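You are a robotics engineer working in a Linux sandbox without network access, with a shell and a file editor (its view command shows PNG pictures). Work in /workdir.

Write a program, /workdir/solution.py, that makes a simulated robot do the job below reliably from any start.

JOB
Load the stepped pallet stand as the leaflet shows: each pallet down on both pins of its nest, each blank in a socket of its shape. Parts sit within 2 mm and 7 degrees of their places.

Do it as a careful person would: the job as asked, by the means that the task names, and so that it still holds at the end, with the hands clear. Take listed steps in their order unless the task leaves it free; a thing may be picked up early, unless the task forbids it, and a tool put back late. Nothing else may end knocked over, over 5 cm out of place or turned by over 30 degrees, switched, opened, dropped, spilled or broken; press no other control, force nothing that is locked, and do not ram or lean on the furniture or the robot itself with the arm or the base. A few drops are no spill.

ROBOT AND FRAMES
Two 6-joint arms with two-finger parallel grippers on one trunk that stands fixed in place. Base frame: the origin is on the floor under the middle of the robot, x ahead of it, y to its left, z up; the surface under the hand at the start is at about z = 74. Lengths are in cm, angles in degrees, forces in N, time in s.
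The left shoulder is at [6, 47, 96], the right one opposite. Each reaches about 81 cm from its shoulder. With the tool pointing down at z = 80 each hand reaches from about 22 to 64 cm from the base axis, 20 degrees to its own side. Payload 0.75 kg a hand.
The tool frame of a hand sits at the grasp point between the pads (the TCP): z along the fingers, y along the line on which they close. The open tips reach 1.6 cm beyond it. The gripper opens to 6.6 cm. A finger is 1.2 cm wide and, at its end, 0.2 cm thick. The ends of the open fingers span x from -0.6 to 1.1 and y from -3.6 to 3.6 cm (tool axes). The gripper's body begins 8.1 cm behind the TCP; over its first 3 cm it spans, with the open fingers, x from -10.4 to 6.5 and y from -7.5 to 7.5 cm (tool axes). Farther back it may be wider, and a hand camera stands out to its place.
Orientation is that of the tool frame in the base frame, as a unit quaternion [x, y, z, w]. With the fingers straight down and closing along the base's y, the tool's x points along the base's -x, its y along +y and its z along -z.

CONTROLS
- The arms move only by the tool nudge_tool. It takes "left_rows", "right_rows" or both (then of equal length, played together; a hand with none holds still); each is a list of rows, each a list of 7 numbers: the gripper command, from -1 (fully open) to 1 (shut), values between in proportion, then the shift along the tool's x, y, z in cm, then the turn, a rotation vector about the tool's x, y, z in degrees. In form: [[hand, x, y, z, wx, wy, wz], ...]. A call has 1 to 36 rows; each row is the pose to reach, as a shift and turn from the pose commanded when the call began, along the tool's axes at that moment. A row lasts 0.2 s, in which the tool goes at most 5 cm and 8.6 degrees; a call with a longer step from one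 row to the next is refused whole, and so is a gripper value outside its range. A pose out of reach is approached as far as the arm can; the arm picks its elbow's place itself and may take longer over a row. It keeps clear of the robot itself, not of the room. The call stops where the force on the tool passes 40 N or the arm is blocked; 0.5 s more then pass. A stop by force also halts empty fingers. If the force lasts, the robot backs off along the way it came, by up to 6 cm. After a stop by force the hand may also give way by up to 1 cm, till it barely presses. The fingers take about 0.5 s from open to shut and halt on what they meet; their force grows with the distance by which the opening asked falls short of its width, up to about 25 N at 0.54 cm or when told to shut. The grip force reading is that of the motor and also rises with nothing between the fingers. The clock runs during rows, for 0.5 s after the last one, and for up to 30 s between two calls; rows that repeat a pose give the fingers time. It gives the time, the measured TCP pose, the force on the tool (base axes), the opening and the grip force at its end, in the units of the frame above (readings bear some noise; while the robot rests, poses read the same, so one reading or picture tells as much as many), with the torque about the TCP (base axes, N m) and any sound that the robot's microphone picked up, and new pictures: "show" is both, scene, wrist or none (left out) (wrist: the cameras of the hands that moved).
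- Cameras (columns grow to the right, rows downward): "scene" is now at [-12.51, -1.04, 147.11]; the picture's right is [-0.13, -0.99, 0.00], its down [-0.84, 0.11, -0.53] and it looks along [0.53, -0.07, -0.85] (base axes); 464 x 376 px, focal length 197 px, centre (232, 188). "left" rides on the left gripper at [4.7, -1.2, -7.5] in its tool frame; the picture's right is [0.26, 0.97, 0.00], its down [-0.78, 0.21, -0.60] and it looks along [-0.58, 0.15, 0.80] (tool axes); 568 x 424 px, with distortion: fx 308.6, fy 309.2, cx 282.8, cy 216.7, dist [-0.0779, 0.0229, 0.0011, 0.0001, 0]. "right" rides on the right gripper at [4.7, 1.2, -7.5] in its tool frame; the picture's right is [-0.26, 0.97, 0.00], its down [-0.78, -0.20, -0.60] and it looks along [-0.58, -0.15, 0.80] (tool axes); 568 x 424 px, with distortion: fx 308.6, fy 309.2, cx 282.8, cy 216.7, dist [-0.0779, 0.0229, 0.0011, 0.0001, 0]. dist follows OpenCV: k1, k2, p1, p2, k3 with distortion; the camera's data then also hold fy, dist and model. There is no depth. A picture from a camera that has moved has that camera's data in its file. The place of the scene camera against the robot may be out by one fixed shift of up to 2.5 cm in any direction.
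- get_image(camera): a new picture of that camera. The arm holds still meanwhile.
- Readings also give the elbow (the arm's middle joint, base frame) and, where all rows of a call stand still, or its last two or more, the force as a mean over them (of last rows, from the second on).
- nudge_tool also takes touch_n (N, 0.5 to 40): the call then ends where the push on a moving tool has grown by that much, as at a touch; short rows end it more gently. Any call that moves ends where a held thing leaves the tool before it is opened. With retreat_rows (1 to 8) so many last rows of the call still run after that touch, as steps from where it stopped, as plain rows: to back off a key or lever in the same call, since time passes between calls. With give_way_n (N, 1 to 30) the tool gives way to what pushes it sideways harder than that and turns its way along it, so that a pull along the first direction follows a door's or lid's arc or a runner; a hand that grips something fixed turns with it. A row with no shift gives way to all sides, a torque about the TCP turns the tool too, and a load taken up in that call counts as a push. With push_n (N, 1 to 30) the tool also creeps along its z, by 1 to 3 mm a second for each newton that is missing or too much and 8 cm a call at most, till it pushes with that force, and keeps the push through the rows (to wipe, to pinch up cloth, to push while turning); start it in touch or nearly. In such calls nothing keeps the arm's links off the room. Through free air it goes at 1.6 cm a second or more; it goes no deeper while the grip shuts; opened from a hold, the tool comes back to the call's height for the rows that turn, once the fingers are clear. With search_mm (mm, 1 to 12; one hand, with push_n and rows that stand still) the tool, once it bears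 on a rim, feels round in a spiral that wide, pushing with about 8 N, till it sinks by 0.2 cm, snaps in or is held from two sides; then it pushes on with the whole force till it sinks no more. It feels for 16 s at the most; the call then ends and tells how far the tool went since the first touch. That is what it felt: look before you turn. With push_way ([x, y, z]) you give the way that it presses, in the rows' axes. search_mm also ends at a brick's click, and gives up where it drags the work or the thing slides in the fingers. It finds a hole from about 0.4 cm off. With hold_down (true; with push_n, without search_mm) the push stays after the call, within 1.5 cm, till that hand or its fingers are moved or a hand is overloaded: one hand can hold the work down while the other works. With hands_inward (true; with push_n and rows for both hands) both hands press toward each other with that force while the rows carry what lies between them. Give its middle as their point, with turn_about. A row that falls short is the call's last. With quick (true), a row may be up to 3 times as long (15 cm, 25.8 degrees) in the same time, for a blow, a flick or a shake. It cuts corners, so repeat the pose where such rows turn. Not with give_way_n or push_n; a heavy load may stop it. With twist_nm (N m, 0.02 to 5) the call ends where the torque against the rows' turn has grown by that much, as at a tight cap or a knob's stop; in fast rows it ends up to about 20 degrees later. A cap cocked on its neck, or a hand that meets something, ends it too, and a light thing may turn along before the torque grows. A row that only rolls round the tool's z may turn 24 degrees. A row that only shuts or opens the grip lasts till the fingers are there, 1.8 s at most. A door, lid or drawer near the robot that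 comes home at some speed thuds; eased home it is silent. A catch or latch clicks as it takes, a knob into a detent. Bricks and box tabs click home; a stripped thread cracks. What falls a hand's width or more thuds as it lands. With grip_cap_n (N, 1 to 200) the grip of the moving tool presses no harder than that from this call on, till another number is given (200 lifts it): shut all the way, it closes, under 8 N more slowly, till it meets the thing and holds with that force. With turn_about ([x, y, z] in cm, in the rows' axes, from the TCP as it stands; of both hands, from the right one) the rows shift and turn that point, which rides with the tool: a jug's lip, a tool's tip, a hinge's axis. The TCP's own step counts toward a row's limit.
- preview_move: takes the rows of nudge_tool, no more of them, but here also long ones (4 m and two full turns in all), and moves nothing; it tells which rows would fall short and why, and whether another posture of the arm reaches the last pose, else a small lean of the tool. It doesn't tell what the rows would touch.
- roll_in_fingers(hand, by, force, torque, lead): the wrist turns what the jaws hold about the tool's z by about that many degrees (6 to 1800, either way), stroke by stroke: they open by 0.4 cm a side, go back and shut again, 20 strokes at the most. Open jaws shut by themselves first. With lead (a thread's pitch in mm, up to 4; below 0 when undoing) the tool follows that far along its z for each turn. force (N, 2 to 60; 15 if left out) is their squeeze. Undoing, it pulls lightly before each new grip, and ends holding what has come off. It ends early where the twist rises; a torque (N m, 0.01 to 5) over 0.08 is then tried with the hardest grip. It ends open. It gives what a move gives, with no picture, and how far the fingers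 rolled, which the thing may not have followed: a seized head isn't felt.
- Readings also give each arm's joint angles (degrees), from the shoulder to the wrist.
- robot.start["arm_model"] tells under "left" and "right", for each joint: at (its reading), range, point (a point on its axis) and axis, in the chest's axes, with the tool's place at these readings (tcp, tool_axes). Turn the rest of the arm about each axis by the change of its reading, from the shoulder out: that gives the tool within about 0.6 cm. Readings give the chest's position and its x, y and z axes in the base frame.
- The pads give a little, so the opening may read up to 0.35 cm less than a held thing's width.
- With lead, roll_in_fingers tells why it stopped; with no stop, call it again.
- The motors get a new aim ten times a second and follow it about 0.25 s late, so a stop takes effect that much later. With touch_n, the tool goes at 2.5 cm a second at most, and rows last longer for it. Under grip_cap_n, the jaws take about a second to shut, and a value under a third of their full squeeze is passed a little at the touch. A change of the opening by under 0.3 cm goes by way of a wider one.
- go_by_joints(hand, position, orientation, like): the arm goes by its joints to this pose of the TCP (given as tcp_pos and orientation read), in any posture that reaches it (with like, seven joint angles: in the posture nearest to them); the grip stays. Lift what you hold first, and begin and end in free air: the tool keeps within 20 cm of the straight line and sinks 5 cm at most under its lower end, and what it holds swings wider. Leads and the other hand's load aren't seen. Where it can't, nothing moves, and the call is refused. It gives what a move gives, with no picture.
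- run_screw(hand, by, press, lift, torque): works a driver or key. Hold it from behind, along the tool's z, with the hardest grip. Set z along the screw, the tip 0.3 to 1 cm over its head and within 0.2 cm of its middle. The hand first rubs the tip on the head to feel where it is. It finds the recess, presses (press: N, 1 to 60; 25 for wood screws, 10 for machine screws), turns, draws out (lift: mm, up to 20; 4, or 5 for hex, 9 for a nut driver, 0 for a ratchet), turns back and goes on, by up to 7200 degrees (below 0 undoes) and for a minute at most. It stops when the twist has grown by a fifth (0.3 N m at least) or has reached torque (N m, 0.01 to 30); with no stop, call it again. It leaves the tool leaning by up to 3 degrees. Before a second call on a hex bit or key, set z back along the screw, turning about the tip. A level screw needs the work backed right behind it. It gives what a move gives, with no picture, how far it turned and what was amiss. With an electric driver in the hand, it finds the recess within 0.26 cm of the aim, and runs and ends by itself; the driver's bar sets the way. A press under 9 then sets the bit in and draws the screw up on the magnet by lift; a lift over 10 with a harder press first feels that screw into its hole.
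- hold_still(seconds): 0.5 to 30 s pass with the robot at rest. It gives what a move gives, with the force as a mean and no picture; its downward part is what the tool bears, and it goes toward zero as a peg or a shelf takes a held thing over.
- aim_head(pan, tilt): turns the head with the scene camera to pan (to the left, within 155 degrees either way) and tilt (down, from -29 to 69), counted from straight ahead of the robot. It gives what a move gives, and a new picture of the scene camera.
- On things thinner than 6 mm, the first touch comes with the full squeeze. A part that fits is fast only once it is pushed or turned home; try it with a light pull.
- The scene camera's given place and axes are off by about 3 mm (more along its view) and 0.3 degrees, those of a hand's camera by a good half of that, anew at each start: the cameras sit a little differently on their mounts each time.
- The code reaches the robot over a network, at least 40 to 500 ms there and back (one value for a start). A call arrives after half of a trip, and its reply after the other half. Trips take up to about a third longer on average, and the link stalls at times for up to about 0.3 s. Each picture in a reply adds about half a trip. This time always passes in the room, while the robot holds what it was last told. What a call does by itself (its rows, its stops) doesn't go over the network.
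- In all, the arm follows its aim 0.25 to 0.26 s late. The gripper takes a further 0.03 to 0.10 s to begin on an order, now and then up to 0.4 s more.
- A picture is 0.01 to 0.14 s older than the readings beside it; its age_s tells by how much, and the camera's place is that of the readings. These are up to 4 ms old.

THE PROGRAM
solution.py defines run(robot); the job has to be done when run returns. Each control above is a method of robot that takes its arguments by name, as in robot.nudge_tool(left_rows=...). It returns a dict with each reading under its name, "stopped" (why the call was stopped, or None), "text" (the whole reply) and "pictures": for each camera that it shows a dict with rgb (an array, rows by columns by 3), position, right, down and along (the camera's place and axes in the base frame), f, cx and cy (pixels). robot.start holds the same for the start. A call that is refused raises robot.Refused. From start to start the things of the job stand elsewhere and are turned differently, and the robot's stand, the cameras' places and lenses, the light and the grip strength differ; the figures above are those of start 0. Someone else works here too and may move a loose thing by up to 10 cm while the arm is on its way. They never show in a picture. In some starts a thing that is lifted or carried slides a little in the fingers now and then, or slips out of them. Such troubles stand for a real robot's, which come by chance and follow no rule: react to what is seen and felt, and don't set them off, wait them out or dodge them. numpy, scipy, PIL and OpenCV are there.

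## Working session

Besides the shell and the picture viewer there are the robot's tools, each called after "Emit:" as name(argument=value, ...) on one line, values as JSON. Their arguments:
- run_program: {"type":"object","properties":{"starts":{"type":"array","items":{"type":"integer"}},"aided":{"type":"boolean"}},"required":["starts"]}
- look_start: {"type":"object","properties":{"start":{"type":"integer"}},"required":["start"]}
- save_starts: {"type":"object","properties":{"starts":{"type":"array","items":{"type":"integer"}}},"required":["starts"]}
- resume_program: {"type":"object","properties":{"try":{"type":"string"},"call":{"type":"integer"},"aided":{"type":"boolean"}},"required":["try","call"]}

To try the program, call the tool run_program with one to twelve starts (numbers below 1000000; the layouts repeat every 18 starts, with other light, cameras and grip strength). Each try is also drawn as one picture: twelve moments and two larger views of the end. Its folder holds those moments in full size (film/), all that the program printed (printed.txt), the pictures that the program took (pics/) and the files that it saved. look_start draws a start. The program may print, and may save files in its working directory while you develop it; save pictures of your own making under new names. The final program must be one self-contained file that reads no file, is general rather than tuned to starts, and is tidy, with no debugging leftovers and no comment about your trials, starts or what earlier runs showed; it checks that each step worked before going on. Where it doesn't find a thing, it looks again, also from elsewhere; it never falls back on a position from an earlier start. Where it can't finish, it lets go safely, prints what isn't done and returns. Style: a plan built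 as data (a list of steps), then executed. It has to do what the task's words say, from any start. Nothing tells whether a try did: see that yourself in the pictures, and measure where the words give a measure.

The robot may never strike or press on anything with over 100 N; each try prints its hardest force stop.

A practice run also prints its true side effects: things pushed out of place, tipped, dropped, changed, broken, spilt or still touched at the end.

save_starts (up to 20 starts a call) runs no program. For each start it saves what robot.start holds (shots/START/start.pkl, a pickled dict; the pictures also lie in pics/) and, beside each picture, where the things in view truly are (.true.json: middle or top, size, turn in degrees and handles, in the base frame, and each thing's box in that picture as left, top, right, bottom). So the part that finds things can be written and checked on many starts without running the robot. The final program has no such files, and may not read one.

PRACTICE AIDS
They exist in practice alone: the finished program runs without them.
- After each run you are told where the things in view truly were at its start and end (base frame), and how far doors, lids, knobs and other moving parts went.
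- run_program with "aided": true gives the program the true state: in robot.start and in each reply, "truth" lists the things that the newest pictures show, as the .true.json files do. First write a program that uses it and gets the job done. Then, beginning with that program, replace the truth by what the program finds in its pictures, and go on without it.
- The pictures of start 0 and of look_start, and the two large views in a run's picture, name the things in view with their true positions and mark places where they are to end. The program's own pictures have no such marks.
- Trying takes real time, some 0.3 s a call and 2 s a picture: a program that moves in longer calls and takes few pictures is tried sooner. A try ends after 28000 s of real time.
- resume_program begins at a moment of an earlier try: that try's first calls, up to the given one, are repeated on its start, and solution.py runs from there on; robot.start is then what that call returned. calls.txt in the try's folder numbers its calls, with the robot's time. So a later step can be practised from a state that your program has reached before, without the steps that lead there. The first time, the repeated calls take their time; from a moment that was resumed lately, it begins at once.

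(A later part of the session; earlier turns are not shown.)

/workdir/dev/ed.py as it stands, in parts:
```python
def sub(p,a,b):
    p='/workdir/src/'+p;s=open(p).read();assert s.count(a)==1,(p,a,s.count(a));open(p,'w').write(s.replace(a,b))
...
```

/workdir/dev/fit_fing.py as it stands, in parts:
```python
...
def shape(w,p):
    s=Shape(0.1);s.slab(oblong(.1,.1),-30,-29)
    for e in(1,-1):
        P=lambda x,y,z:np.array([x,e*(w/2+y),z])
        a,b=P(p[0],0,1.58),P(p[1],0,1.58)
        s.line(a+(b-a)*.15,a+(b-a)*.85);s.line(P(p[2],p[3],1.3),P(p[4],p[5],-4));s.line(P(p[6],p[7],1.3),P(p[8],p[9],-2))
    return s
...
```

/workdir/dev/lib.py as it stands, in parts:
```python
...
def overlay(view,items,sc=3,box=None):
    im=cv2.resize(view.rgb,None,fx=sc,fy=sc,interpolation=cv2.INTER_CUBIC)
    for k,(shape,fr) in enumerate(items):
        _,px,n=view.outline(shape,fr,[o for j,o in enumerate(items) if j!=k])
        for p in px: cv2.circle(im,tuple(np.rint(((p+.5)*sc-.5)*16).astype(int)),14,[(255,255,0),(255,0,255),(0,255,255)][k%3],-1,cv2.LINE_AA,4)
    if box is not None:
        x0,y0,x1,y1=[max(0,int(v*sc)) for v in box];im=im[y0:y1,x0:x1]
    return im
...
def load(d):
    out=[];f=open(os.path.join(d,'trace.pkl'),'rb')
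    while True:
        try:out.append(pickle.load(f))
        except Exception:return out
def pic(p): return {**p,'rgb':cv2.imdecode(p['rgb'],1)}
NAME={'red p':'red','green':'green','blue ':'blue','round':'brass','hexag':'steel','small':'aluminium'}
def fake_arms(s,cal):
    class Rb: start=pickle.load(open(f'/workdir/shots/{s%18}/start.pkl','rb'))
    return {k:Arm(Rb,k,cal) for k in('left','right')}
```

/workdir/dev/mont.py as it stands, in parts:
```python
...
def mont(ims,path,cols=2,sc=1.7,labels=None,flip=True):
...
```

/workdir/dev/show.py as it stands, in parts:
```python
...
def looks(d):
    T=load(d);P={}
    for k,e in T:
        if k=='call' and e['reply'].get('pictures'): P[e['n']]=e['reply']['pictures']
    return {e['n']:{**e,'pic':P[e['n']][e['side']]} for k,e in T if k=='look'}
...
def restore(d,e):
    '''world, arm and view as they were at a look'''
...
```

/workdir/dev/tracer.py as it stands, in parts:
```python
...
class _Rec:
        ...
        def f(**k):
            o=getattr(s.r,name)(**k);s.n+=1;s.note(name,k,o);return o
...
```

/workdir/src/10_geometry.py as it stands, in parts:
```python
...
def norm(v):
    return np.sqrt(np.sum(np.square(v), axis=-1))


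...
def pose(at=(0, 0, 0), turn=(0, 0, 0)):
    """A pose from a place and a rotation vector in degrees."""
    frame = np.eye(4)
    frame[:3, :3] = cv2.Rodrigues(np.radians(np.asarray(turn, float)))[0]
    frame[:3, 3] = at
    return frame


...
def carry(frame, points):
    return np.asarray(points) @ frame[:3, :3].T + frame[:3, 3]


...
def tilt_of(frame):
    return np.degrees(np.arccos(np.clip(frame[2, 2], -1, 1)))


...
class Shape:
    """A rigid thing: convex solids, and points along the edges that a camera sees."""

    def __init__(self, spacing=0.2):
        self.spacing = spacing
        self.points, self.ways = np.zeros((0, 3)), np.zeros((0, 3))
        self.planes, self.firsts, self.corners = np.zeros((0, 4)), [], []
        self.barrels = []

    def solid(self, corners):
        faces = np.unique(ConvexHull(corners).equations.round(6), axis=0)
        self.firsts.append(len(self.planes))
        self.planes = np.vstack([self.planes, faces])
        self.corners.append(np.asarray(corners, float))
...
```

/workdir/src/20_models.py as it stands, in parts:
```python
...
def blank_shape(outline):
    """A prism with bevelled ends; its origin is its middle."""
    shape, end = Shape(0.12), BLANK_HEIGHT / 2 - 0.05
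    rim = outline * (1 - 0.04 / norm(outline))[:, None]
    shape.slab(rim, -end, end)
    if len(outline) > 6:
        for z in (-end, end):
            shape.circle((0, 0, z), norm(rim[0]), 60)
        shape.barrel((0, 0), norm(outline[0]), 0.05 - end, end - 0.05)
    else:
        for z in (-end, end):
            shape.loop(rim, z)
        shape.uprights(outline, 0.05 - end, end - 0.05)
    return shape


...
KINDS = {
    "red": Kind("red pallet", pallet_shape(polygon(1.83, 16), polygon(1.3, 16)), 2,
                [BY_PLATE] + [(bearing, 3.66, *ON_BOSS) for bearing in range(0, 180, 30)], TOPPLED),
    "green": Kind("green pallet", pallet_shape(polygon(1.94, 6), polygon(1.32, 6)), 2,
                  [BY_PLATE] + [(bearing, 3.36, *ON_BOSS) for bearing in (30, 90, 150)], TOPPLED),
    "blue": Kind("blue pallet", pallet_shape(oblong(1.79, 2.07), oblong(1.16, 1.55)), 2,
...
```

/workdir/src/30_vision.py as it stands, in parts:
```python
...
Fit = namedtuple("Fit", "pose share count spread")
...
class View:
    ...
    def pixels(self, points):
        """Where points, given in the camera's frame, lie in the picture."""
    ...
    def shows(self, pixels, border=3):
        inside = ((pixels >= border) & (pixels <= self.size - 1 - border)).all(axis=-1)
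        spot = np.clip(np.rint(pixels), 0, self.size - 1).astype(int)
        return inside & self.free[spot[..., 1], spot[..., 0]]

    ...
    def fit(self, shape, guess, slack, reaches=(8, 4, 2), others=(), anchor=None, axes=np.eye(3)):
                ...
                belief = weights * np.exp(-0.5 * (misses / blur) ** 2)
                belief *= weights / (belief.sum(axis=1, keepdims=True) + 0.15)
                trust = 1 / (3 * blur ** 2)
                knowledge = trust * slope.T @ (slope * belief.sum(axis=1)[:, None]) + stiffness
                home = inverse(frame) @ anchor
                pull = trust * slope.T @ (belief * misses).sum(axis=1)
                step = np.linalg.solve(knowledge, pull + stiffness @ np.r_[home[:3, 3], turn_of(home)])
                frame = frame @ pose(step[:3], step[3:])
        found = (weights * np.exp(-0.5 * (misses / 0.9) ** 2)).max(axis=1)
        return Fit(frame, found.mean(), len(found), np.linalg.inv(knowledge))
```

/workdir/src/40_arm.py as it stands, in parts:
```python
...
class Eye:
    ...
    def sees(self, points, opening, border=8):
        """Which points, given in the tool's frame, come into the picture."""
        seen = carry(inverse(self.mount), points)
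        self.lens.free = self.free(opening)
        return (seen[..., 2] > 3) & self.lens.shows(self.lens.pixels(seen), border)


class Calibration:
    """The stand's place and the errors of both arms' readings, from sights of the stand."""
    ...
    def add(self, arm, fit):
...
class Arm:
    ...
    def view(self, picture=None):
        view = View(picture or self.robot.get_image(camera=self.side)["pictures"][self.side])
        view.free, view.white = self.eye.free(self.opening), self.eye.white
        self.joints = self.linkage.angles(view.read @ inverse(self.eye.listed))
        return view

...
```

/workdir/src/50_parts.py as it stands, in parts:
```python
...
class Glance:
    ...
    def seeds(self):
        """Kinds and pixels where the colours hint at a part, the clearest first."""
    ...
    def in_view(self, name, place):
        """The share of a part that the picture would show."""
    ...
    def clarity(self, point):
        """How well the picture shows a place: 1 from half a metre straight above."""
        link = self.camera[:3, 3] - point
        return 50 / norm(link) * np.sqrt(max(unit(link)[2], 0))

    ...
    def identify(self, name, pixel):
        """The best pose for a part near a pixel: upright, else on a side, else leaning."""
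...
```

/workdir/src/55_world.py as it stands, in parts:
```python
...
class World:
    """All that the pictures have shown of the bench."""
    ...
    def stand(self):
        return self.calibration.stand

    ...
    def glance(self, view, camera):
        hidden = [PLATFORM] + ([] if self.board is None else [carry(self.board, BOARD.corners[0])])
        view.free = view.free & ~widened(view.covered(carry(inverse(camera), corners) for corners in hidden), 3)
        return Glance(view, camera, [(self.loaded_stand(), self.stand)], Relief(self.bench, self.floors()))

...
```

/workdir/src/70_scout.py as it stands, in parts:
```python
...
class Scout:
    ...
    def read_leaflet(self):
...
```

```bash
cd /workdir && cat src/80_loader.py src/90_run.py dev/tracer.py
```

```text
# ------------------------------------------------------------------ handling the parts

Aim = namedtuple("Aim", "foot shift turn")  # the middle of a held part's underside, and its way to its seat


def descent(shift):
    """Rows that make the sideways part of a shift at once, and go down slowly."""
    count = 3 + int(abs(shift[2]) / 0.25)
    return np.linspace(shift * (1, 1, 1 / count), shift, count)


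class Loader:
    """Picks the parts up and seats them."""

    def __init__(self, scout):
        self.scout, self.world = scout, scout.world

    def wanted(self, nest, is_blank):
        colour = self.scout.colours[nest]
        return BLANK_FOR[colour] if is_blank else colour

    def load(self, nest, is_blank):
        name = self.wanted(nest, is_blank)
        for _ in range(12):
            if self.world.seated(name, nest):
                return
            try:
                self.transfer(name, nest)
            except Trouble as trouble:
                log("TROUBLE", trouble)  # DEV
                self.recover()
        raise Trouble(f"no {KINDS[name].name} could be seated")

    def choose(self, name, seat):
        """The planner of the part that is best fetched next, and its first move."""
        if not any(part.proof >= World.SURE for part in self.world.loose(name)):
            self.scout.search([name])
        parts = [part for part in self.world.loose(name) if part.proof >= World.SURE]
        parts = [part for part in parts if self.world.on_stand(part)] or parts
        planners = [Planner(self.world, self.scout.arms, part, seat) for part in parts]
        if min((planner.first_move().cost for planner in planners), default=0) > 17:
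            for planner in planners:
                planner.allow_stops()
        choices = [(planner, planner.first_move()) for planner in planners]
        choices = [(planner, move) for planner, move in choices if move.cost < np.inf]
        if not choices:
            raise Trouble(f"no {KINDS[name].name} can be taken")
        return min(choices, key=lambda choice: choice[1].cost + 3 * choice[0].part.mishaps)

    def transfer(self, name, nest):
        """Takes a part one stage toward its seat."""
        planner, move = self.choose(name, self.world.stand @ self.world.seat(KINDS[name], nest))
        arm, part = move.arm, planner.part
        log("PICK", name, nest, arm.side, part.middle, "cost", move.cost, "width", move.grasp.width, "play", move.play, "lean", 180 - tilt_of(move.goal @ move.grasp.tool))  # DEV
        self.pick(part, move)
        for _ in range(4):
            try:
                self.scout.look(arm)
                move, is_seat = planner.next_move(arm, move.grasp._replace(tool=inverse(arm.hold)))
                if move.cost == np.inf:
                    planner.allow_stops()
                    move, is_seat = planner.next_move(arm, move.grasp)
                log("PUT", is_seat, move.goal[:3, 3], "cost", move.cost, "play", move.play, "lean", 180 - tilt_of(move.goal @ move.grasp.tool))  # DEV
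                return self.insert(move, nest) if is_seat else self.set_down(move)
            except Trouble as trouble:
                log("TROUBLE", trouble)  # DEV
                self.recover()
                if not arm.load:
                    return None
        raise SystemError("stuck with a part")

    def pick(self, part, move):
        arm, grasp, planned = move.arm, move.grasp, part.pose
        part.mishaps += 1
        self.scout.travel(arm, raised(arm, planned @ grasp.tool, 6))
        arm.jaws(max(arm.opening, grasp.width + move.play))
        part.clarity = 0.0
        glance = self.scout.survey(arm)
        shift, turn = gap(planned, part.pose)
        log("  hover", np.r_[shift, turn], part.clarity, glance.in_view(part.name, planned))  # DEV
        if not part.clarity and glance.in_view(part.name, planned) > 0.6 and glance.pinpoint(part.name, planned).share < 0.6:
            self.lose(part)
            raise Trouble("the part is not where it was")
        if norm(shift) > 1.5 or norm(turn) > 15:
            raise Trouble("the part lies otherwise than it did")
        tool = part.pose @ grasp.tool
        arm.set_opening(grasp.width + move.play)
        arm.slide(moved(tool, (carry(part.pose, part.kind.corners)[:, 2].max() - carry(tool, TIP)[2] + 0.7) * Z), 0.25)
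        glance = self.world.glance(*self.scout.look(arm))
        fit = max((glance.pinpoint(part.name, place) for place in (part.pose, glance.follow(part.name, part.pose).pose)),
                  key=lambda fit: fit.share)
        log("  close", np.r_[gap(part.pose, fit.pose)], fit.share, fit.count)  # DEV
        if fit.share < 0.45:
            raise Trouble("the part is not under the hand")
        part.pose = levelled(part.kind, fit.pose) if is_flat(part.kind, fit.pose) else fit.pose
        if arm.lower(part.pose @ grasp.tool, 0.2) > 0.5:
            raise Trouble("the fingers met something")
        arm.jaws(0)
        log("  shut", arm.opening, np.r_[gap(arm.tool, part.pose @ grasp.tool)])  # DEV
        if abs(arm.opening + 0.1 - grasp.width) > 0.4:
            raise Trouble("the fingers did not close on the part")
        self.world.parts.remove(part)
        shift, turn = gap(inverse(grasp.tool), inverse(arm.tool) @ part.pose)
        arm.load = part
        arm.hold = arm.taken = moved(inverse(grasp.tool), shift * (1, 0, 1), turn * Y)
        arm.slide(raised(arm, arm.tool, 2.5), 0.3)

    def lose(self, part):
        if part in self.world.parts:
            self.world.parts.remove(part)
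        self.scout.search([part.name], part.middle)

    def sight(self, arm, nest):
        """Looks at the held part and at its seat."""
        _, camera = self.scout.look(arm)
        kind, place = arm.load.kind, camera @ inverse(arm.mount) @ arm.hold
        seat = kind.nearest_twin(self.world.stand @ self.world.seat(kind, nest), place)
        foot = -kind.depth(seat) * seat[2, :3]
        aim = Aim(carry(place, foot), carry(seat, foot) - carry(place, foot), gap(place, seat)[1])
        log("  sight", aim.shift, aim.turn, arm.reply[arm.side + "_wrist_force"])  # DEV
        return aim

    def line_up(self, arm, nest, depth):
        """Brings the held part to just over the mouth of its seat."""
        aim = self.sight(arm, nest)
        for clearance in (0.9, 0.5, 0.35, 0.28, 0.22, 0.2):
            shift = aim.shift + (depth + clearance) * Z
            if norm(aim.turn) > 2 or norm(shift[:2]) > 0.4:
                arm.slide(pose(aim.foot + shift, aim.turn) @ pose(-aim.foot) @ arm.tool, 0.2)
            else:
                arm.creep(aim.foot, descent(np.minimum(shift, (9, 9, 0))), aim.turn)
            aim = self.sight(arm, nest)
            if norm(aim.shift[:2]) < 0.065 and norm(aim.turn) < 2 and clearance < 0.6:
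                break
        return aim

    def insert(self, move, nest):
        arm, part = move.arm, move.arm.load
        depth = PALLET_HEIGHT - PLATE if part.kind.is_blank else PIN_HEIGHT
        self.scout.travel(arm, raised(arm, move.goal @ move.grasp.tool, depth + 2))
        for attempt in range(4):
            aim = self.line_up(arm, nest, depth)
            floor = arm.tool[2, 3] + aim.shift[2]
            arm.creep(aim.foot, descent(aim.shift + (depth - 0.7) * Z), aim.turn)
            log("  entered", depth - (arm.tool[2, 3] - floor))  # DEV
            for radius in (0.12, 0.22, 0.32)[:2 + attempt]:
                if arm.tool[2, 3] - floor > depth - 0.35:
                    arm.creep(aim.foot, np.vstack([at_height(polygon(radius, 12), -0.1), -0.1 * Z]))
                    log("  WIGGLED", depth - (arm.tool[2, 3] - floor))  # DEV
            if arm.tool[2, 3] - floor < depth - 0.25:
                arm.creep(aim.foot, descent((floor - arm.tool[2, 3] - 0.25) * Z))
                log("  down", arm.tool[2, 3] - floor)  # DEV
                if self.sight(arm, nest).shift[2] > -0.35:
                    break
            arm.slide(moved(arm.tool, (floor + depth + 1.5 - arm.tool[2, 3]) * Z), 0.15)
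        else:
            raise Trouble("the part does not go down into its seat")
        self.release(move)
        if not self.sits(part, nest, self.world.glance(*self.scout.look(arm))):
            raise Trouble("the part does not sit right")
        part.nest = nest

    def sits(self, part, nest, glance):
        seat = self.world.stand @ self.world.seat(part.kind, nest)
        fit = glance.pinpoint(part.name, seat)
        shift, turn = gap(seat, part.kind.nearest_twin(fit.pose, seat))
        log("  seated", np.r_[shift, turn], fit.share, fit.count)  # DEV
        return fit.share > 0.45 and norm(shift) < 0.22 and norm(turn) < 6

    def release(self, move):
        arm, part = move.arm, move.arm.load
        part.pose, part.clarity, arm.load = arm.tool @ arm.hold, 0.0, None
        self.world.parts.append(part)
        arm.jaws(move.grasp.width + move.play)
        clear = moved(arm.tool, 2.2 * Z)
        arm.follow(arm.linkage.angles(np.vstack([straight(arm.tool, clear), straight(clear, raised(arm, clear, 1.5))])), 0.25, 1)

    def set_down(self, move):
        arm, part = move.arm, move.arm.load
        self.scout.travel(arm, raised(arm, move.goal @ move.grasp.tool, 4))
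        self.scout.survey(arm)
        short = arm.lower(moved(move.goal @ inverse(arm.hold), -0.4 * Z), 0.15)
        log("  lowered", short)  # DEV
        self.release(move)
        part.mishaps = 0
        self.scout.survey(arm)

    def recover(self):
        """Gets the working hand clear, and looks for what it may have lost."""
        for arm in self.scout.arms:
            if arm in self.scout.parked:
                continue
            part = arm.load
            if part:
                arm.jaws(0)
                part.pose = arm.tool @ arm.hold
                if arm.opening < 0.8:
                    arm.load = None
            if not arm.load and arm.grip > 0.9:
                arm.jaws(arm.opening + 1.2)
            arm.slide(raised(arm, arm.tool, 4), 0.25)
            if part and not arm.load:
                log("DROPPED", part.name, part.middle)  # DEV
                self.lose(part)
# ------------------------------------------------------------------ the plan

Step = namedtuple("Step", "what action arguments")


def plan(scout, loader):
    """The steps of the job: all pallets, then all blanks, each from the top step down."""
    steps = [Step("find the stand", scout.find_stand, ()),
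             Step("calibrate the arms", scout.calibrate, ()),
             Step("read the leaflet", scout.read_leaflet, ()),
             Step("find the parts", scout.take_stock, ())]
    steps += [Step(f"seat the {'blank' if is_blank else 'pallet'} of nest {'ABC'[row]}{column + 1}",
                   loader.load, ((row, column), is_blank))
              for is_blank in (False, True) for row, column in NESTS[::-1]]
    return steps + [Step(f"withdraw the {arm.side} hand", scout.park, (arm,)) for arm in scout.arms]


def run(robot):
    cv2.setNumThreads(1)
    robot = _Rec(robot)  # DEV
    scout = Scout(robot)
    steps = plan(scout, Loader(scout))
    for done, step in enumerate(steps):
        log("STEP", step.what)  # DEV
        try:
            step.action(*step.arguments)
        except (Trouble, robot.Refused) as trouble:
            print(f"Stopped, as {trouble}. Not done: " + "; ".join(left.what for left in steps[done:]))
            return
    print("The stand is loaded.")
import pickle as _pk, time as _tm, os as _os
_TR=[None]
def trace(kind,**k):
    if _TR[0]: _pk.dump((kind,k),_TR[0]);_TR[0].flush()
class _Rec:
    def __init__(s,r):
        s.r=r;s.start=r.start;s.Refused=r.Refused;s.n=0;s.t=0;s.truth={}
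        if 'arm_model' not in s.start: s.start['arm_model']=_pk.load(open('/workdir/shots/0/start.pkl','rb'))['arm_model']
        _REC[0]=s;_TR[0]=open('trace.pkl','wb');s.note('start',{},r.start)
    def note(s,name,k,o):
        o=dict(o);s.t=o.get('time',s.t)
        if o.get('pictures'): o['pictures']={c:{**p,'rgb':cv2.imencode('.webp',p['rgb'],[cv2.IMWRITE_WEBP_QUALITY,101])[1] if 0 else cv2.imencode('.jpg',p['rgb'],[cv2.IMWRITE_JPEG_QUALITY,97,cv2.IMWRITE_JPEG_SAMPLING_FACTOR,cv2.IMWRITE_JPEG_SAMPLING_FACTOR_444])[1]} for c,p in o['pictures'].items()}
        trace('call',n=s.n,name=name,args=k,reply=o,wall=_tm.time(),cpu=_tm.process_time())
    def __getattr__(s,name):
        def f(**k):
            o=getattr(s.r,name)(**k);s.n+=1;s.note(name,k,o);return o
        return f
_REC=[None,None]
def log(*a):
    if _REC[0] is None: return
    if _REC[1] is None: _REC[1]=open('out.txt','w');np.set_printoptions(precision=2,suppress=True,linewidth=200)
    print(_REC[0].n,'%.0f'%_REC[0].t,*[('%.2f'%x if isinstance(x,(float,np.floating)) else x) for x in a],file=_REC[1],flush=True)
```

```bash
cd /workdir && cat dev/lib.py dev/show.py dev/det.py dev/ed.py; ls dev runs
```

```text
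import glob,pickle,sys,os,json
sys.path.insert(0,'/workdir/dev')
from mont import mont,scat
for _f in sorted(glob.glob('/workdir/src/*.py')):
    exec(compile(open(_f).read(),_f,'exec'))
np.set_printoptions(precision=2,suppress=True,linewidth=170)
def overlay(view,items,sc=3,box=None):
    im=cv2.resize(view.rgb,None,fx=sc,fy=sc,interpolation=cv2.INTER_CUBIC)
    for k,(shape,fr) in enumerate(items):
        _,px,n=view.outline(shape,fr,[o for j,o in enumerate(items) if j!=k])
        for p in px: cv2.circle(im,tuple(np.rint(((p+.5)*sc-.5)*16).astype(int)),14,[(255,255,0),(255,0,255),(0,255,255)][k%3],-1,cv2.LINE_AA,4)
    if box is not None:
        x0,y0,x1,y1=[max(0,int(v*sc)) for v in box];im=im[y0:y1,x0:x1]
    return im
def parfit(build,par,obs,iters=4,fixed=()):
    """obs: list of [view,frame]"""
    names=[k for k in par if k not in fixed]
    for it in range(iters):
        sh=build(**par);pert=[build(**{**par,k:par[k]+1e-4}) for k in names]
        n=len(names);H=np.zeros((n+6*len(obs),)*2);b=np.zeros(len(H))
        for i,o in enumerate(obs):
            v=o[0];f=v.fit(sh,o[1],[2]*3+[10]*3,(4,2) if it==0 else (2,));o[1]=fr=f.pose
            P,px,nr=v.outline(sh,fr);keep=v.kept;off,w=v.crossings(px,nr,3);eye=inverse(fr)[:3,3]
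            bl=1.5 if it<iters-3 else 0.7
            be=w*np.exp(-.5*(off/bl)**2);be*=w/(be.sum(1,keepdims=True)+.15)
            J=np.zeros((len(P),len(H)))
            for j,s in enumerate(pert):
                Q=s.edges(eye)[0]
                if len(Q)==len(sh.edges(eye)[0]): J[:,j]=((v.pixels(carry(fr,Q[keep]))-px)*nr).sum(1)*1e4
            for j in range(6):
                d=np.eye(6)[j]*1e-4;J[:,n+6*i+j]=((v.pixels(carry(fr@pose(d[:3],d[3:]),P))-px)*nr).sum(1)*1e4
            H+=J.T@(J*be.sum(1)[:,None]);b+=J.T@(be*off).sum(1)
        H+=np.eye(len(H))*np.r_[np.full(n,30),np.full(len(H)-n,.01)]
        x=np.linalg.solve(H,b)
        for j,k in enumerate(names): par[k]=float(par[k]+x[j])
        for i,o in enumerate(obs): o[1]=o[1]@pose(x[n+6*i:n+6*i+3],x[n+6*i+3:n+6*i+6])
    sd=np.sqrt(np.diag(np.linalg.inv(H)))*.5
    print(' '.join('%s=%.3f(%.3f)'%(k,par[k],sd[j]) for j,k in enumerate(names)))
    return par
exec(open('/workdir/dev/tracer.py').read())
def load(d):
    out=[];f=open(os.path.join(d,'trace.pkl'),'rb')
    while True:
        try:out.append(pickle.load(f))
        except Exception:return out
def pic(p): return {**p,'rgb':cv2.imdecode(p['rgb'],1)}
NAME={'red p':'red','green':'green','blue ':'blue','round':'brass','hexag':'steel','small':'aluminium'}
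def fake_arms(s,cal):
    class Rb: start=pickle.load(open(f'/workdir/shots/{s%18}/start.pkl','rb'))
    return {k:Arm(Rb,k,cal) for k in('left','right')}
from lib import *
# usage: show.py rundir n1,n2,.. [cols] [scale] [raw]
def looks(d):
    T=load(d);P={}
    for k,e in T:
        if k=='call' and e['reply'].get('pictures'): P[e['n']]=e['reply']['pictures']
    return {e['n']:{**e,'pic':P[e['n']][e['side']]} for k,e in T if k=='look'}
def items_of(e):
    b=inverse(e['camera']);it=[(STAND,b@e['stand'])]
    if e['load']: it.append((KINDS[e['load']].shape,inverse(e['mount'])@e['hold']))
    for n,p,nest,pr in e['parts']:
        it.append((KINDS[n].shape,b@(p if nest is None else e['stand']@nest_pose(*nest)@pose((PLATE+BLANK_HEIGHT/2)*KINDS[n].is_blank*Z))))
    return it
_ARMS={}
def restore(d,e):
    '''world, arm and view as they were at a look'''
    if d not in _ARMS:
        st=pickle.load(open(d+'/trace.pkl','rb'))[1]['reply'];st['pictures']={k:pic(p) for k,p in st['pictures'].items()}
        class Rb: start=st
        cal=Calibration(74.);_ARMS[d]=cal,{k:Arm(Rb,k,cal) for k in('right','left')}
    cal,arms=_ARMS[d];cal.values=e['values'];cal.sights['right']=[1];W=World(cal);W.board,W.tray=e['board'],e['tray'];a=arms[e['side']]
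    for n,p,nest,pr in e['parts']: q=Part(n,p);q.nest=nest;q.proof=pr;W.parts.append(q)
    a.reply={**a.reply,a.side+'_gripper_width':e['opening']};W.arms=list(arms.values())
    return W,a,a.view(pic(e['pic']))
if __name__=='__main__':
    d=sys.argv[1];d=d if os.path.isdir(d) else 'runs/'+d;L=looks(d);ns=[min(L,key=lambda m:abs(m-int(n))) for n in sys.argv[2].split(',')]
    cols=int(sys.argv[3]) if len(sys.argv)>3 else 2;sc=float(sys.argv[4]) if len(sys.argv)>4 else 1.4;ims=[]
    for n in ns:
        e=L[n];v=View(pic(e['pic']));ims.append(overlay(v,[] if len(sys.argv)>5 else items_of(e),sc=sc))
    mont(ims,'/tmp/m.png',cols,1,ns)
from lib import *
import time
cv2.setNumThreads(1)
DB=pickle.load(open('dev/db.pkl','rb'));res={}
for s in eval(sys.argv[1]):
    d=DB[s];cal=Calibration(74.);arms=fake_arms(s,cal);W=World(cal);t=time.time()
    for l in d['looks']:
        if l['fit']: a=arms[l['side']];a.joints=l['joints'];cal.add(a,Fit(*l['fit']))
    for l in d['looks']:
        if l['tag']=='leaflet' and W.board is None: a=arms[l['side']];v=a.view(pic(l['pic']));r=read_leaflet(v,a.camera,cal.stand[2,3]);W.board=r and r[0]
    for i,l in enumerate(d['looks']):
        if l['tag'] in('start','cal','find'): continue
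        a=arms[l['side']];v=a.view(pic(l['pic']));W.update(W.glance(v,a.camera))
    W.find_tray();o=f"{s} t={time.time()-t:.0f} tray {W.tray_score:.2f} {W.tray is not None and ((W.tray[:2,3]-cal.values[:2]).round(1),round(yaw_of(W.tray)))}"
    for n in KINDS:
        o+=' |'+n[:2]
        for p in sorted(W.loose(n),key=lambda p:-p.proof):
            tr=[x for x in d['truth'] if NAME.get(x['name'][:5])==n];e=min(norm(p.middle-x['centre']) for x in tr);tl=tilt_of(p.pose)
            if p.kind.is_blank: tl=min(tl,180-tl)
            o+=' %.1f%s%s'%(p.proof,'' if e<2.3 else '?','/%d'%tl if tl>5 else '')
    print(o);res[s]=dict(values=cal.values,parts=[(p.name,p.pose,p.proof) for p in W.parts],tray=W.tray,board=W.board,bare=W.bare,grain=W.grain/np.maximum(W.looks,1))
pickle.dump(res,open(sys.argv[2],'wb'))
def sub(p,a,b):
    p='/workdir/src/'+p;s=open(p).read();assert s.count(a)==1,(p,a,s.count(a));open(p,'w').write(s.replace(a,b))
def between(p,a,b,new):
    p='/workdir/src/'+p;s=open(p).read();assert s.count(a)==1,(p,a,s.count(a));i=s.index(a);j=s.index(b,i+1) if b else len(s);open(p,'w').write(s[:i]+new+s[j:])
dev:
an2.py
an3.pkl
an3.py
an4.py
an5.py
ba0.py
cam0.pkl
coll.py
db.pkl
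det.py
det2.py
ed.py
exp2.py
exp3.py
exp4.py
exp5.py
exp6.py
exp7.py
expbase.py
fit_bl.py
fit_fing.py
fit_pal.py
fit_stand.py
fr.py
lib.py
lint.py
mont.py
plan.py
show.py
t.py
t2.py
tracer.py

runs:
002_start9
003_start0
004_start0
004_start18
005_start0
006_start3
007_start0
007_start1
007_start2
007_start4
007_start5
007_start6
007_start7
007_start8
007_start9
008_start10
008_start11
008_start12
008_start13
008_start14
008_start15
008_start16
008_start17
008_start3
009_start0
009_start3
010_start0
010_start1
010_start2
011_start1
012_start0
012_start1
012_start2
013_start0
013_start1
013_start12
013_start13
013_start16
013_start17
013_start2
013_start4
013_start8
```

```bash
cd /workdir && export OMP_NUM_THREADS=1 OPENBLAS_NUM_THREADS=1 && cat dev/t.py | head -40; cat dev/det2.py | head -40; for s in 0 1 2 4 8 12 13 16 17; do grep -h stock runs/013_start$s/out.txt; done
```

```text
from show import *
ims=[];lab=[]
for d,P in(('runs/013_start4',(32.9,-49.4,75.7)),('runs/013_start8',(47.2,-86.5,75.7))):
    L=looks(d);k=0
    for n in sorted(L)[8:]:
        e=L[n];W,a,v=restore(d,e);g=W.glance(v,e['camera']);P=np.array(P)
        if g.in_view('steel',pose(P))<.9 or g.clarity(P)<1.1: continue
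        px=v.pixels(carry(g.back,P));sd=[s for s in g.seeds() if s[0]=='steel' and norm(s[1]-px)<20];f=g.identify('steel',sd[0][1] if sd else px)
        print(n,len(sd),round(g.clarity(P),1),np.array(max(g.terms)),round(f.merit,2));x,y=px
        ims.append(overlay(v,[(KINDS['steel'].shape,g.back@f.pose)] if k%2 else [],sc=3,box=(x-45,y-45,x+45,y+45)));lab.append(n);k+=1
        if k==6: break
mont(ims,'/tmp/m.png',6,1,lab)
from lib import *
R=pickle.load(open('/tmp/a.pkl','rb'))+pickle.load(open('/tmp/b.pkl','rb'))
bins=[0,.6,.8,1,1.1,1.2,1.3,1.4,1.5,1.6,1.7,2.1];print(bins,len(R),sum(r['t'] for r in R))
for r in R: r['ok']=norm(r['err'])<2.5 or any(o is not r and o['s']==r['s'] and o['name']==r['name'] and o['merit']>1.6 and norm(o['mid']-r['mid'])<1.5 for o in R if r['name'] in('blue','aluminium'))
for n in KINDS:
    for ok in(1,0): print(n[:5].ljust(5),ok,np.histogram([r['merit'] for r in R if r['name']==n and r['ok']==ok and r['seen']>.7],bins)[0])
B=[r for r in R if r['seen']>.7 and (not r['ok'] and r['merit']>1.2 or r['ok'] and (r['merit']<1.35 or r['tilt']>20))]
B.sort(key=lambda r:(r['ok'],r['name'],r['merit']));print(len(B))
ims=[]
for r in B[:120]:
    im=r['im'].copy();cv2.putText(im,'%d.%d %s %.2f'%(r['s'],r['i'],r['name'][:2].upper() if r['ok'] else r['name'][:2],r['merit']),(2,12),0,.42,(255,60,255),1);ims.append(im)
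mont(ims,'pics/m.png',15,1,flip=False)
36 106 stock ['re 1.6', 'al 1.5', 'st 1.1', 'st 1.3', 'br 1.0', 'al 1.0', 'al 0.7', 'br 1.6', 'br 1.3', 'gr 2.0', 'bl 2.0', 're 1.1', 're 1.6', 'bl 1.2', 'bl 1.4', 'gr 1.1', 'al 0.0', 'st 0.5', 'gr 0.6'] 0.58
30 81 stock ['bl 1.2', 'gr 1.2', 'gr 1.1', 're 1.1', 're 1.4', 'bl 0.9', 'bl 0.9', 'br 0.5', 'st 1.0', 'st 0.9', 'br 1.0', 'al 0.6', 'al 1.3', 'br 0.4', 'st 0.4', 'gr 1.1', 'al 0.9', 're 0.5', 'al 0.0'] 0.61
36 109 stock ['st 0.6', 'st 0.8', 'br 0.9', 'al 0.3', 'br 0.6', 'gr 0.9', 're 0.5', 're 1.1', 'bl 1.4', 'bl 0.7', 'gr 0.8', 'gr 0.7', 'bl 0.3', 're 0.8', 'br 0.8', 'st 0.4', 'al 0.6', 'al 0.8', 'st 0.0'] 0.55
140 425 stock ['al 3.4', 'al 3.7', 'br 4.3', 'st 3.2', 'al 3.2', 'br 2.8', 'br 2.9', 'gr 3.3', 're 3.0', 're 3.5', 'bl 3.6', 'bl 4.9', 'gr 4.4', 'gr 3.7', 'bl 2.7', 'st 2.1', 're 3.5'] 0.56
151 464 stock ['re 4.5', 'gr 5.1', 'gr 5.2', 'bl 4.7', 're 3.5', 'bl 3.7', 're 2.7', 'st 4.1', 'br 4.9', 'al 3.9', 'br 3.9', 'al 3.4', 'al 2.8', 'gr 4.3', 'bl 3.5', 'st 4.9', 'br 2.6', 'st 0.0', 'st 0.0', 'al 0.0'] 0.45
34 97 stock ['st 1.3', 'al 1.0', 'br 0.6', 'br 1.0', 'al 1.4', 'gr 0.9', 're 0.8', 'gr 1.2', 're 1.2', 'bl 0.7', 'gr 1.2', 'bl 0.4', 're 0.4', 'bl 1.0', 'al 0.9', 'st 0.7', 'st 0.4', 'br 0.4', 'al 0.0'] 0.52
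33 94 stock ['st 1.3', 'st 1.5', 'br 0.9', 'al 1.2', 'br 0.7', 'bl 1.5', 're 1.0', 'bl 1.3', 'gr 2.0', 'al 1.1', 'bl 1.7', 're 1.6', 're 1.1', 'gr 0.9', 'gr 1.0', 'st 0.8', 'br 0.4', 'al 0.3', 'al 0.0'] 0.64
36 99 stock ['al 1.3', 're 2.2', 'br 1.0', 'st 1.8', 'st 1.6', 'al 1.5', 'br 1.1', 'br 1.2', 'st 1.2', 'al 0.6', 'gr 1.6', 'gr 1.1', 'bl 1.5', 'bl 1.0', 'bl 1.6', 're 1.3', 're 1.4', 'gr 0.5', 'al 0.0'] 0.49
40 113 stock ['st 1.6', 'br 1.4', 'st 1.5', 'al 1.1', 'al 1.4', 'al 1.3', 're 1.4', 'bl 1.0', 'bl 0.7', 're 0.8', 'gr 1.5', 'gr 1.1', 'br 1.0', 'br 1.0', 'st 0.7', 'gr 1.1', 'bl 0.8', 're 0.6'] 0.60
```

```bash
cd /workdir && export OMP_NUM_THREADS=1 OPENBLAS_NUM_THREADS=1 && cat > dev/t.py <<'E'
from show import *
ims=[];lab=[]
for d,P in(('runs/013_start4',(32.9,-49.4,75.7)),('runs/013_start8',(47.2,-86.5,75.7))):
    L=looks(d);k=0
    for n in sorted(L)[8:]:
        e=L[n];W,a,v=restore(d,e);g=W.glance(v,e['camera']);P=np.array(P)
        if g.in_view('steel',pose(P))<.9 or g.clarity(P)<1.1: continue
        px=v.pixels(carry(g.back,P));x,y=px.astype(int)
        if not v.shows(px,31): continue
        sl=np.sqrt(sum(np.square(s).sum(2) for s in v.slopes))
        print(n,round(g.clarity(P),1),np.percentile(sl[g.open],[25,50,75]),v.rgb[y,x])
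        c=v.rgb[y-30:y+30,x-30:x+30].astype(float);c=np.clip(c*110/np.median(c),0,255).astype(np.uint8)
        s=np.clip(sl[y-30:y+30,x-30:x+30]*40,0,255).astype(np.uint8)
        ims.append(cv2.resize(np.vstack([c,np.dstack([s]*3)]),None,fx=4,fy=4,interpolation=cv2.INTER_CUBIC));lab.append(n);k+=1
        if k==6: break
mont(ims,'/tmp/m.png',6,1,lab)
E
python3 dev/t.py
```

```text
22 1.6 [0.72 1.22 2.15] [47 59 69]
42 1.5 [0.75 1.25 2.3 ] [62 75 83]
44 1.5 [0.77 1.17 1.99] [27 38 46]
62 1.4 [0.68 1.09 2.06] [50 66 73]
92 2.1 [0.71 1.18 2.  ] [47 59 69]
128 1.9 [0.74 1.23 2.23] [31 43 49]
24 1.3 [0.78 1.18 1.82] [ 89 103 109]
32 1.1 [0.79 1.26 2.65] [22 32 32]
40 1.9 [0.76 1.18 1.94] [28 39 43]
50 1.2 [0.79 1.2  1.97] [23 32 35]
54 1.4 [0.78 1.17 2.21] [24 33 36]
60 2.1 [0.71 1.08 1.55] [49 60 64]
```

View /tmp/m.png

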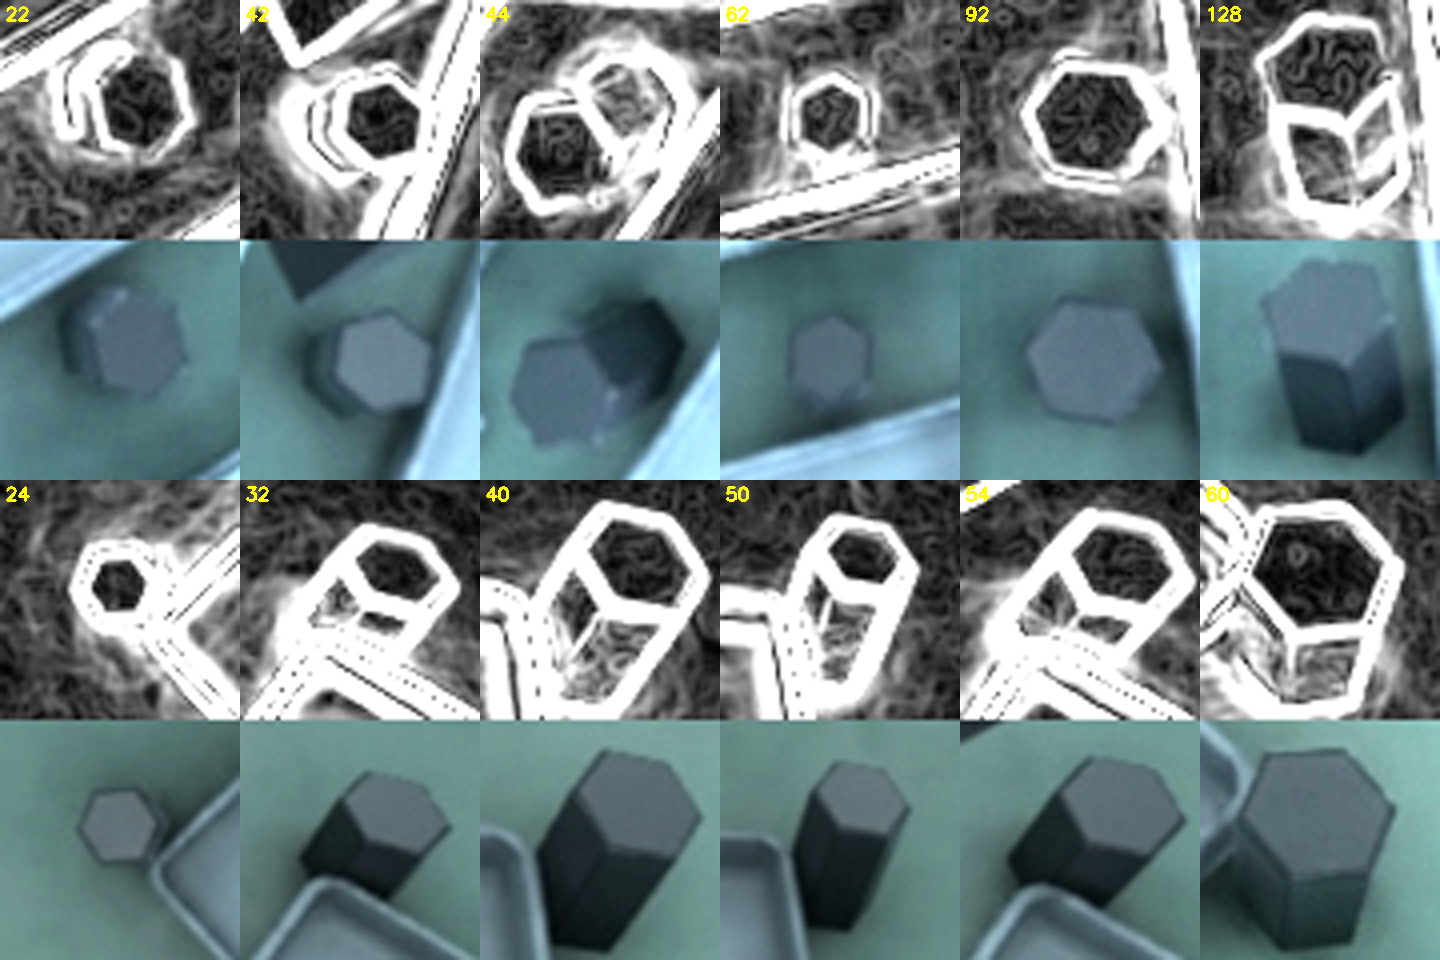

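```bash
cd /workdir && export OMP_NUM_THREADS=1 OPENBLAS_NUM_THREADS=1 && cat > dev/t.py <<'E'
from show import *
ims=[];lab=[]
for d,P in(('runs/013_start4',(32.9,-49.4,75.7)),('runs/013_start8',(47.2,-86.5,75.7))):
    L=looks(d);k=0
    for n in sorted(L)[8:]:
        e=L[n];W,a,v=restore(d,e);g=W.glance(v,e['camera']);P=np.array(P)
        if g.in_view('steel',pose(P))<.9 or g.clarity(P)<1.1: continue
        px=v.pixels(carry(g.back,P))
        if not v.shows(px,31): continue
        sd=[s for s in g.seeds() if s[0]=='steel' and norm(s[1]-px)<20];f=g.identify('steel',sd[0][1] if sd else px)
        print(n,len(sd),round(g.clarity(P),1),np.array(max(g.terms)),round(f.merit,2),f.pose[:3,3],round(tilt_of(f.pose)),W.bench);x,y=px
        im=overlay(v,[(KINDS['steel'].shape,g.back@f.pose)],sc=4,box=(x-30,y-30,x+30,y+30))
        ims.append(np.clip(im*1.8,0,255).astype(np.uint8));lab.append(n);k+=1
        if k==6: break
mont(ims,'/tmp/m.png',6,1,lab)
E
python3 dev/t.py
```

```text
22 1 1.6 [0.92 0.37 0.86 0.17 0.14] 0.92 [ 32.62 -49.7   75.54] 0 73.87356615280986
42 1 1.5 [0.94 0.54 0.76 0.26 0.11] 0.94 [ 32.73 -49.69  75.62] 1 73.91296584035457
44 1 1.5 [0.73 0.25 0.86 0.06 0.31] 0.65 [ 31.93 -49.43  74.7 ] 90 73.91296584035457
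62 1 1.4 [1.17 0.43 0.88 0.08 0.06] 1.17 [ 32.71 -49.61  75.5 ] 0 73.962105452511
92 0 2.1 [0.65 0.29 0.72 0.11 0.25] 0.59 [ 32.65 -49.74  75.38] 0 73.92220751589117
128 1 1.9 [0.67 0.38 0.86 0.16 0.41] 0.59 [ 32.07 -49.92  74.93] 90 73.91888084597552
24 1 1.3 [0.59 0.43 0.51 0.18 0.17] 0.51 [ 46.89 -86.68  75.37] 1 73.80759366178626
32 1 1.1 [1.04 0.68 0.87 0.34 0.17] 1.03 [ 46.81 -86.65  75.5 ] 0 73.80759366178626
40 1 1.9 [1.22 0.73 0.85 0.24 0.12] 1.22 [ 46.92 -86.73  75.47] 0 73.82016687658488
50 1 1.2 [1.19 0.67 0.85 0.18 0.15] 1.17 [ 46.79 -86.5   75.73] 0 73.82472651144113
54 1 1.4 [1.13 0.68 0.89 0.33 0.11] 1.13 [ 46.78 -86.69  75.45] 0 73.8353038260119
60 1 2.1 [1.08 0.66 0.89 0.37 0.09] 1.07 [ 46.89 -86.54  75.6 ] 1 73.83727722465449
```

View /tmp/m.png

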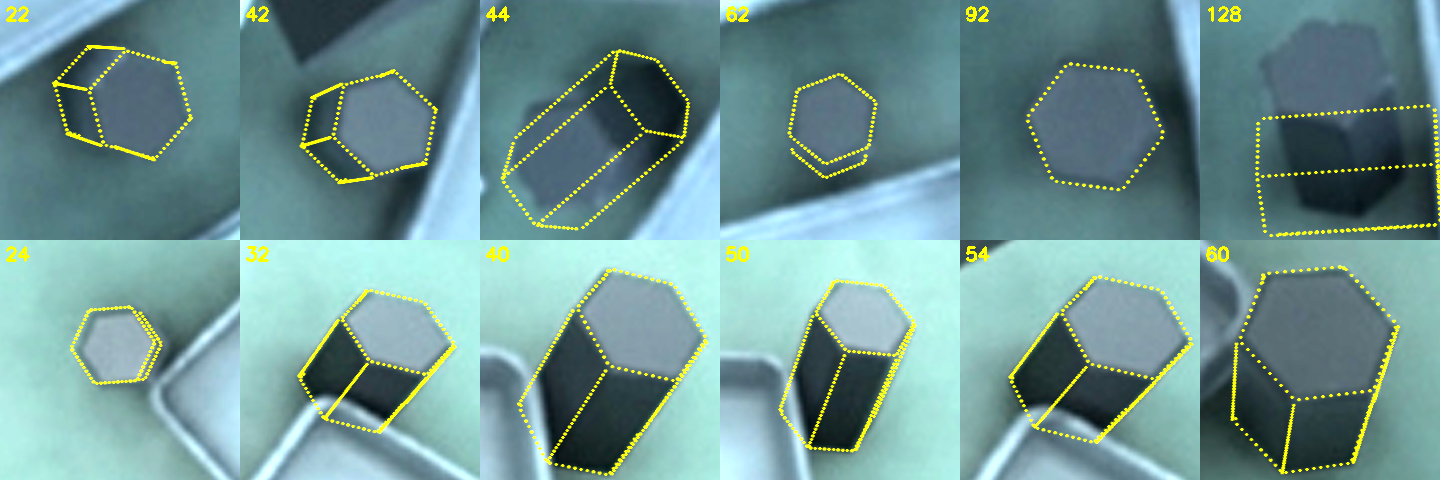

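```bash
cd /workdir && export OMP_NUM_THREADS=1 OPENBLAS_NUM_THREADS=1 && cd dev && python3 - <<'E'
from ed import *
sub('10_geometry.py','''    """A rigid thing: convex solids, and points along the edges that a camera sees."""

    def __init__(self, spacing=0.2):
        self.spacing = spacing
''','''    """A rigid thing: convex solids, and points along the edges that a camera sees, to within bevel."""

    def __init__(self, spacing=0.2, bevel=0.0):
        self.spacing, self.bevel = spacing, bevel
''')
sub('20_models.py','Shape(0.12), BLANK','Shape(0.12, 0.07), BLANK')
sub('30_vision.py','''        found = (weights * np.exp(-0.5 * (misses / 0.9) ** 2)).max(axis=1)''','''        tolerance = np.hypot(0.9, shape.bevel * self.focal[0] / max(frame[2, 3], 5))
        found = (weights * np.exp(-0.5 * (misses / tolerance) ** 2)).max(axis=1)''')
E
cat > feat.py <<'E'
from show import *
import time
cv2.setNumThreads(1)
DB=pickle.load(open('dev/db.pkl','rb'));R=[]
def do(s,i,g,truth):
    for name,px in g.seeds():
        if not KINDS[name].is_blank: continue
        g.terms=[];f=g.identify(name,px)
        if f.pose is None or not g.terms: continue
        tr=[c for n,c in truth if n==name];err=min([norm(f.pose[:3,3]-c) for c in tr]+[99]);oth=min([norm(f.pose[:3,3]-c) for n,c in truth if n!=name]+[99])
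        x,y=g.view.pixels(carry(g.back,f.pose[:3,3]));h=max(12,2.6*308/carry(g.back,f.pose[:3,3])[2])
        im=None
        if f.merit>.8 or err<2.3:
            im=overlay(g.view,[(KINDS[name].shape,g.back@f.pose)],sc=2,box=(x-h,y-h,x+h,y+h));im=cv2.resize(im,(96,96),interpolation=cv2.INTER_AREA) if im.size else None
        R.append(dict(s=s,i=i,name=name,merit=f.merit,seen=f.seen,terms=max(g.terms),err=err,oth=oth,pos=f.pose[:3,3],tilt=tilt_of(f.pose),cl=g.clarity(f.pose[:3,3]),im=im))
for s in eval(sys.argv[1]):
    d=DB[s];cal=Calibration(74.);arms=fake_arms(s,cal);W=World(cal);truth=[(NAME.get(x['name'][:5]),np.array(x['centre'])) for x in d['truth'] if NAME.get(x['name'][:5])]
    for l in d['looks']:
        if l['fit']: a=arms[l['side']];a.joints=l['joints'];cal.add(a,Fit(*l['fit']))
    for l in d['looks']:
        if l['tag']=='leaflet' and W.board is None: a=arms[l['side']];v=a.view(pic(l['pic']));r=read_leaflet(v,a.camera,cal.stand[2,3]);W.board=r and r[0]
    for i,l in enumerate(d['looks']):
        if l['tag'] in('start','cal','find'): continue
        a=arms[l['side']];v=a.view(pic(l['pic']));do(s,i,W.glance(v,a.camera),truth)
    if s in(4,8):
        dd=f'runs/013_start{s}';L=looks(dd)
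        for n in sorted(L)[8:40]:
            W,a,v=restore(dd,L[n]);do(s,100+n,W.glance(v,L[n]['camera']),truth)
pickle.dump(R,open(sys.argv[2],'wb'))
E
cd ..; (time python3 dev/feat.py "range(0,18,2)" /tmp/a.pkl) 2>&1 | tail -4 & python3 dev/feat.py "range(1,18,2)" /tmp/b.pkl; wait
cat > dev/det2.py <<'E'
from lib import *
R=pickle.load(open('/tmp/a.pkl','rb'))+pickle.load(open('/tmp/b.pkl','rb'))
bins=[0,.6,.8,.9,1,1.1,1.2,1.3,1.4,1.5,1.6,1.7,2.1];print(bins,len(R))
for r in R: r['ok']=r['err']<2.3 or any(o is not r and o['s']==r['s'] and o['name']==r['name'] and o['merit']>1.6 and norm(o['pos']-r['pos'])<1.5 for o in R if r['name']=='aluminium')
R=[r for r in R if r['seen']>.7 and (r['ok'] or r['oth']>3.5)]
for n in ('brass','steel','aluminium'):
    for ok in(1,0): print(n[:5].ljust(5),ok,np.histogram([r['merit'] for r in R if r['name']==n and r['ok']==ok],bins)[0])
B=[r for r in R if r['im'] is not None and (not r['ok'] and r['merit']>1.05 or r['ok'] and r['merit']<1.25)]
B.sort(key=lambda r:(r['ok'],r['name'],r['merit']));print(len(B))
ims=[]
for r in B[:135]:
    im=r['im'].copy();cv2.putText(im,'%d.%d %s%.2f'%(r['s'],r['i'],r['name'][:1].upper() if r['ok'] else r['name'][:1],r['merit']),(2,12),0,.42,(255,60,255),1);ims.append(im)
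mont(ims,'/tmp/m.png',15,1,flip=False)
E
python3 dev/det2.py
```

```text
real	2m51.943s
user	2m50.346s
sys	0m0.638s
[0, 0.6, 0.8, 0.9, 1, 1.1, 1.2, 1.3, 1.4, 1.5, 1.6, 1.7, 2.1] 1892
brass 1 [ 0  0  1  0  1  0  2  4 18 45 85 20]
brass 0 [3 1 0 0 0 0 0 0 0 0 0 0]
steel 1 [ 3  1  4  2  4  5 10  4 14 46 60 14]
steel 0 [367  67  17  10   5   0   0   0   0   0   0   0]
alumi 1 [ 0  0  1  0  1  1  0  4 24 54 47 25]
alumi 0 [262  50  19  16  10   3   3   0   2   7   3   1]
51
```

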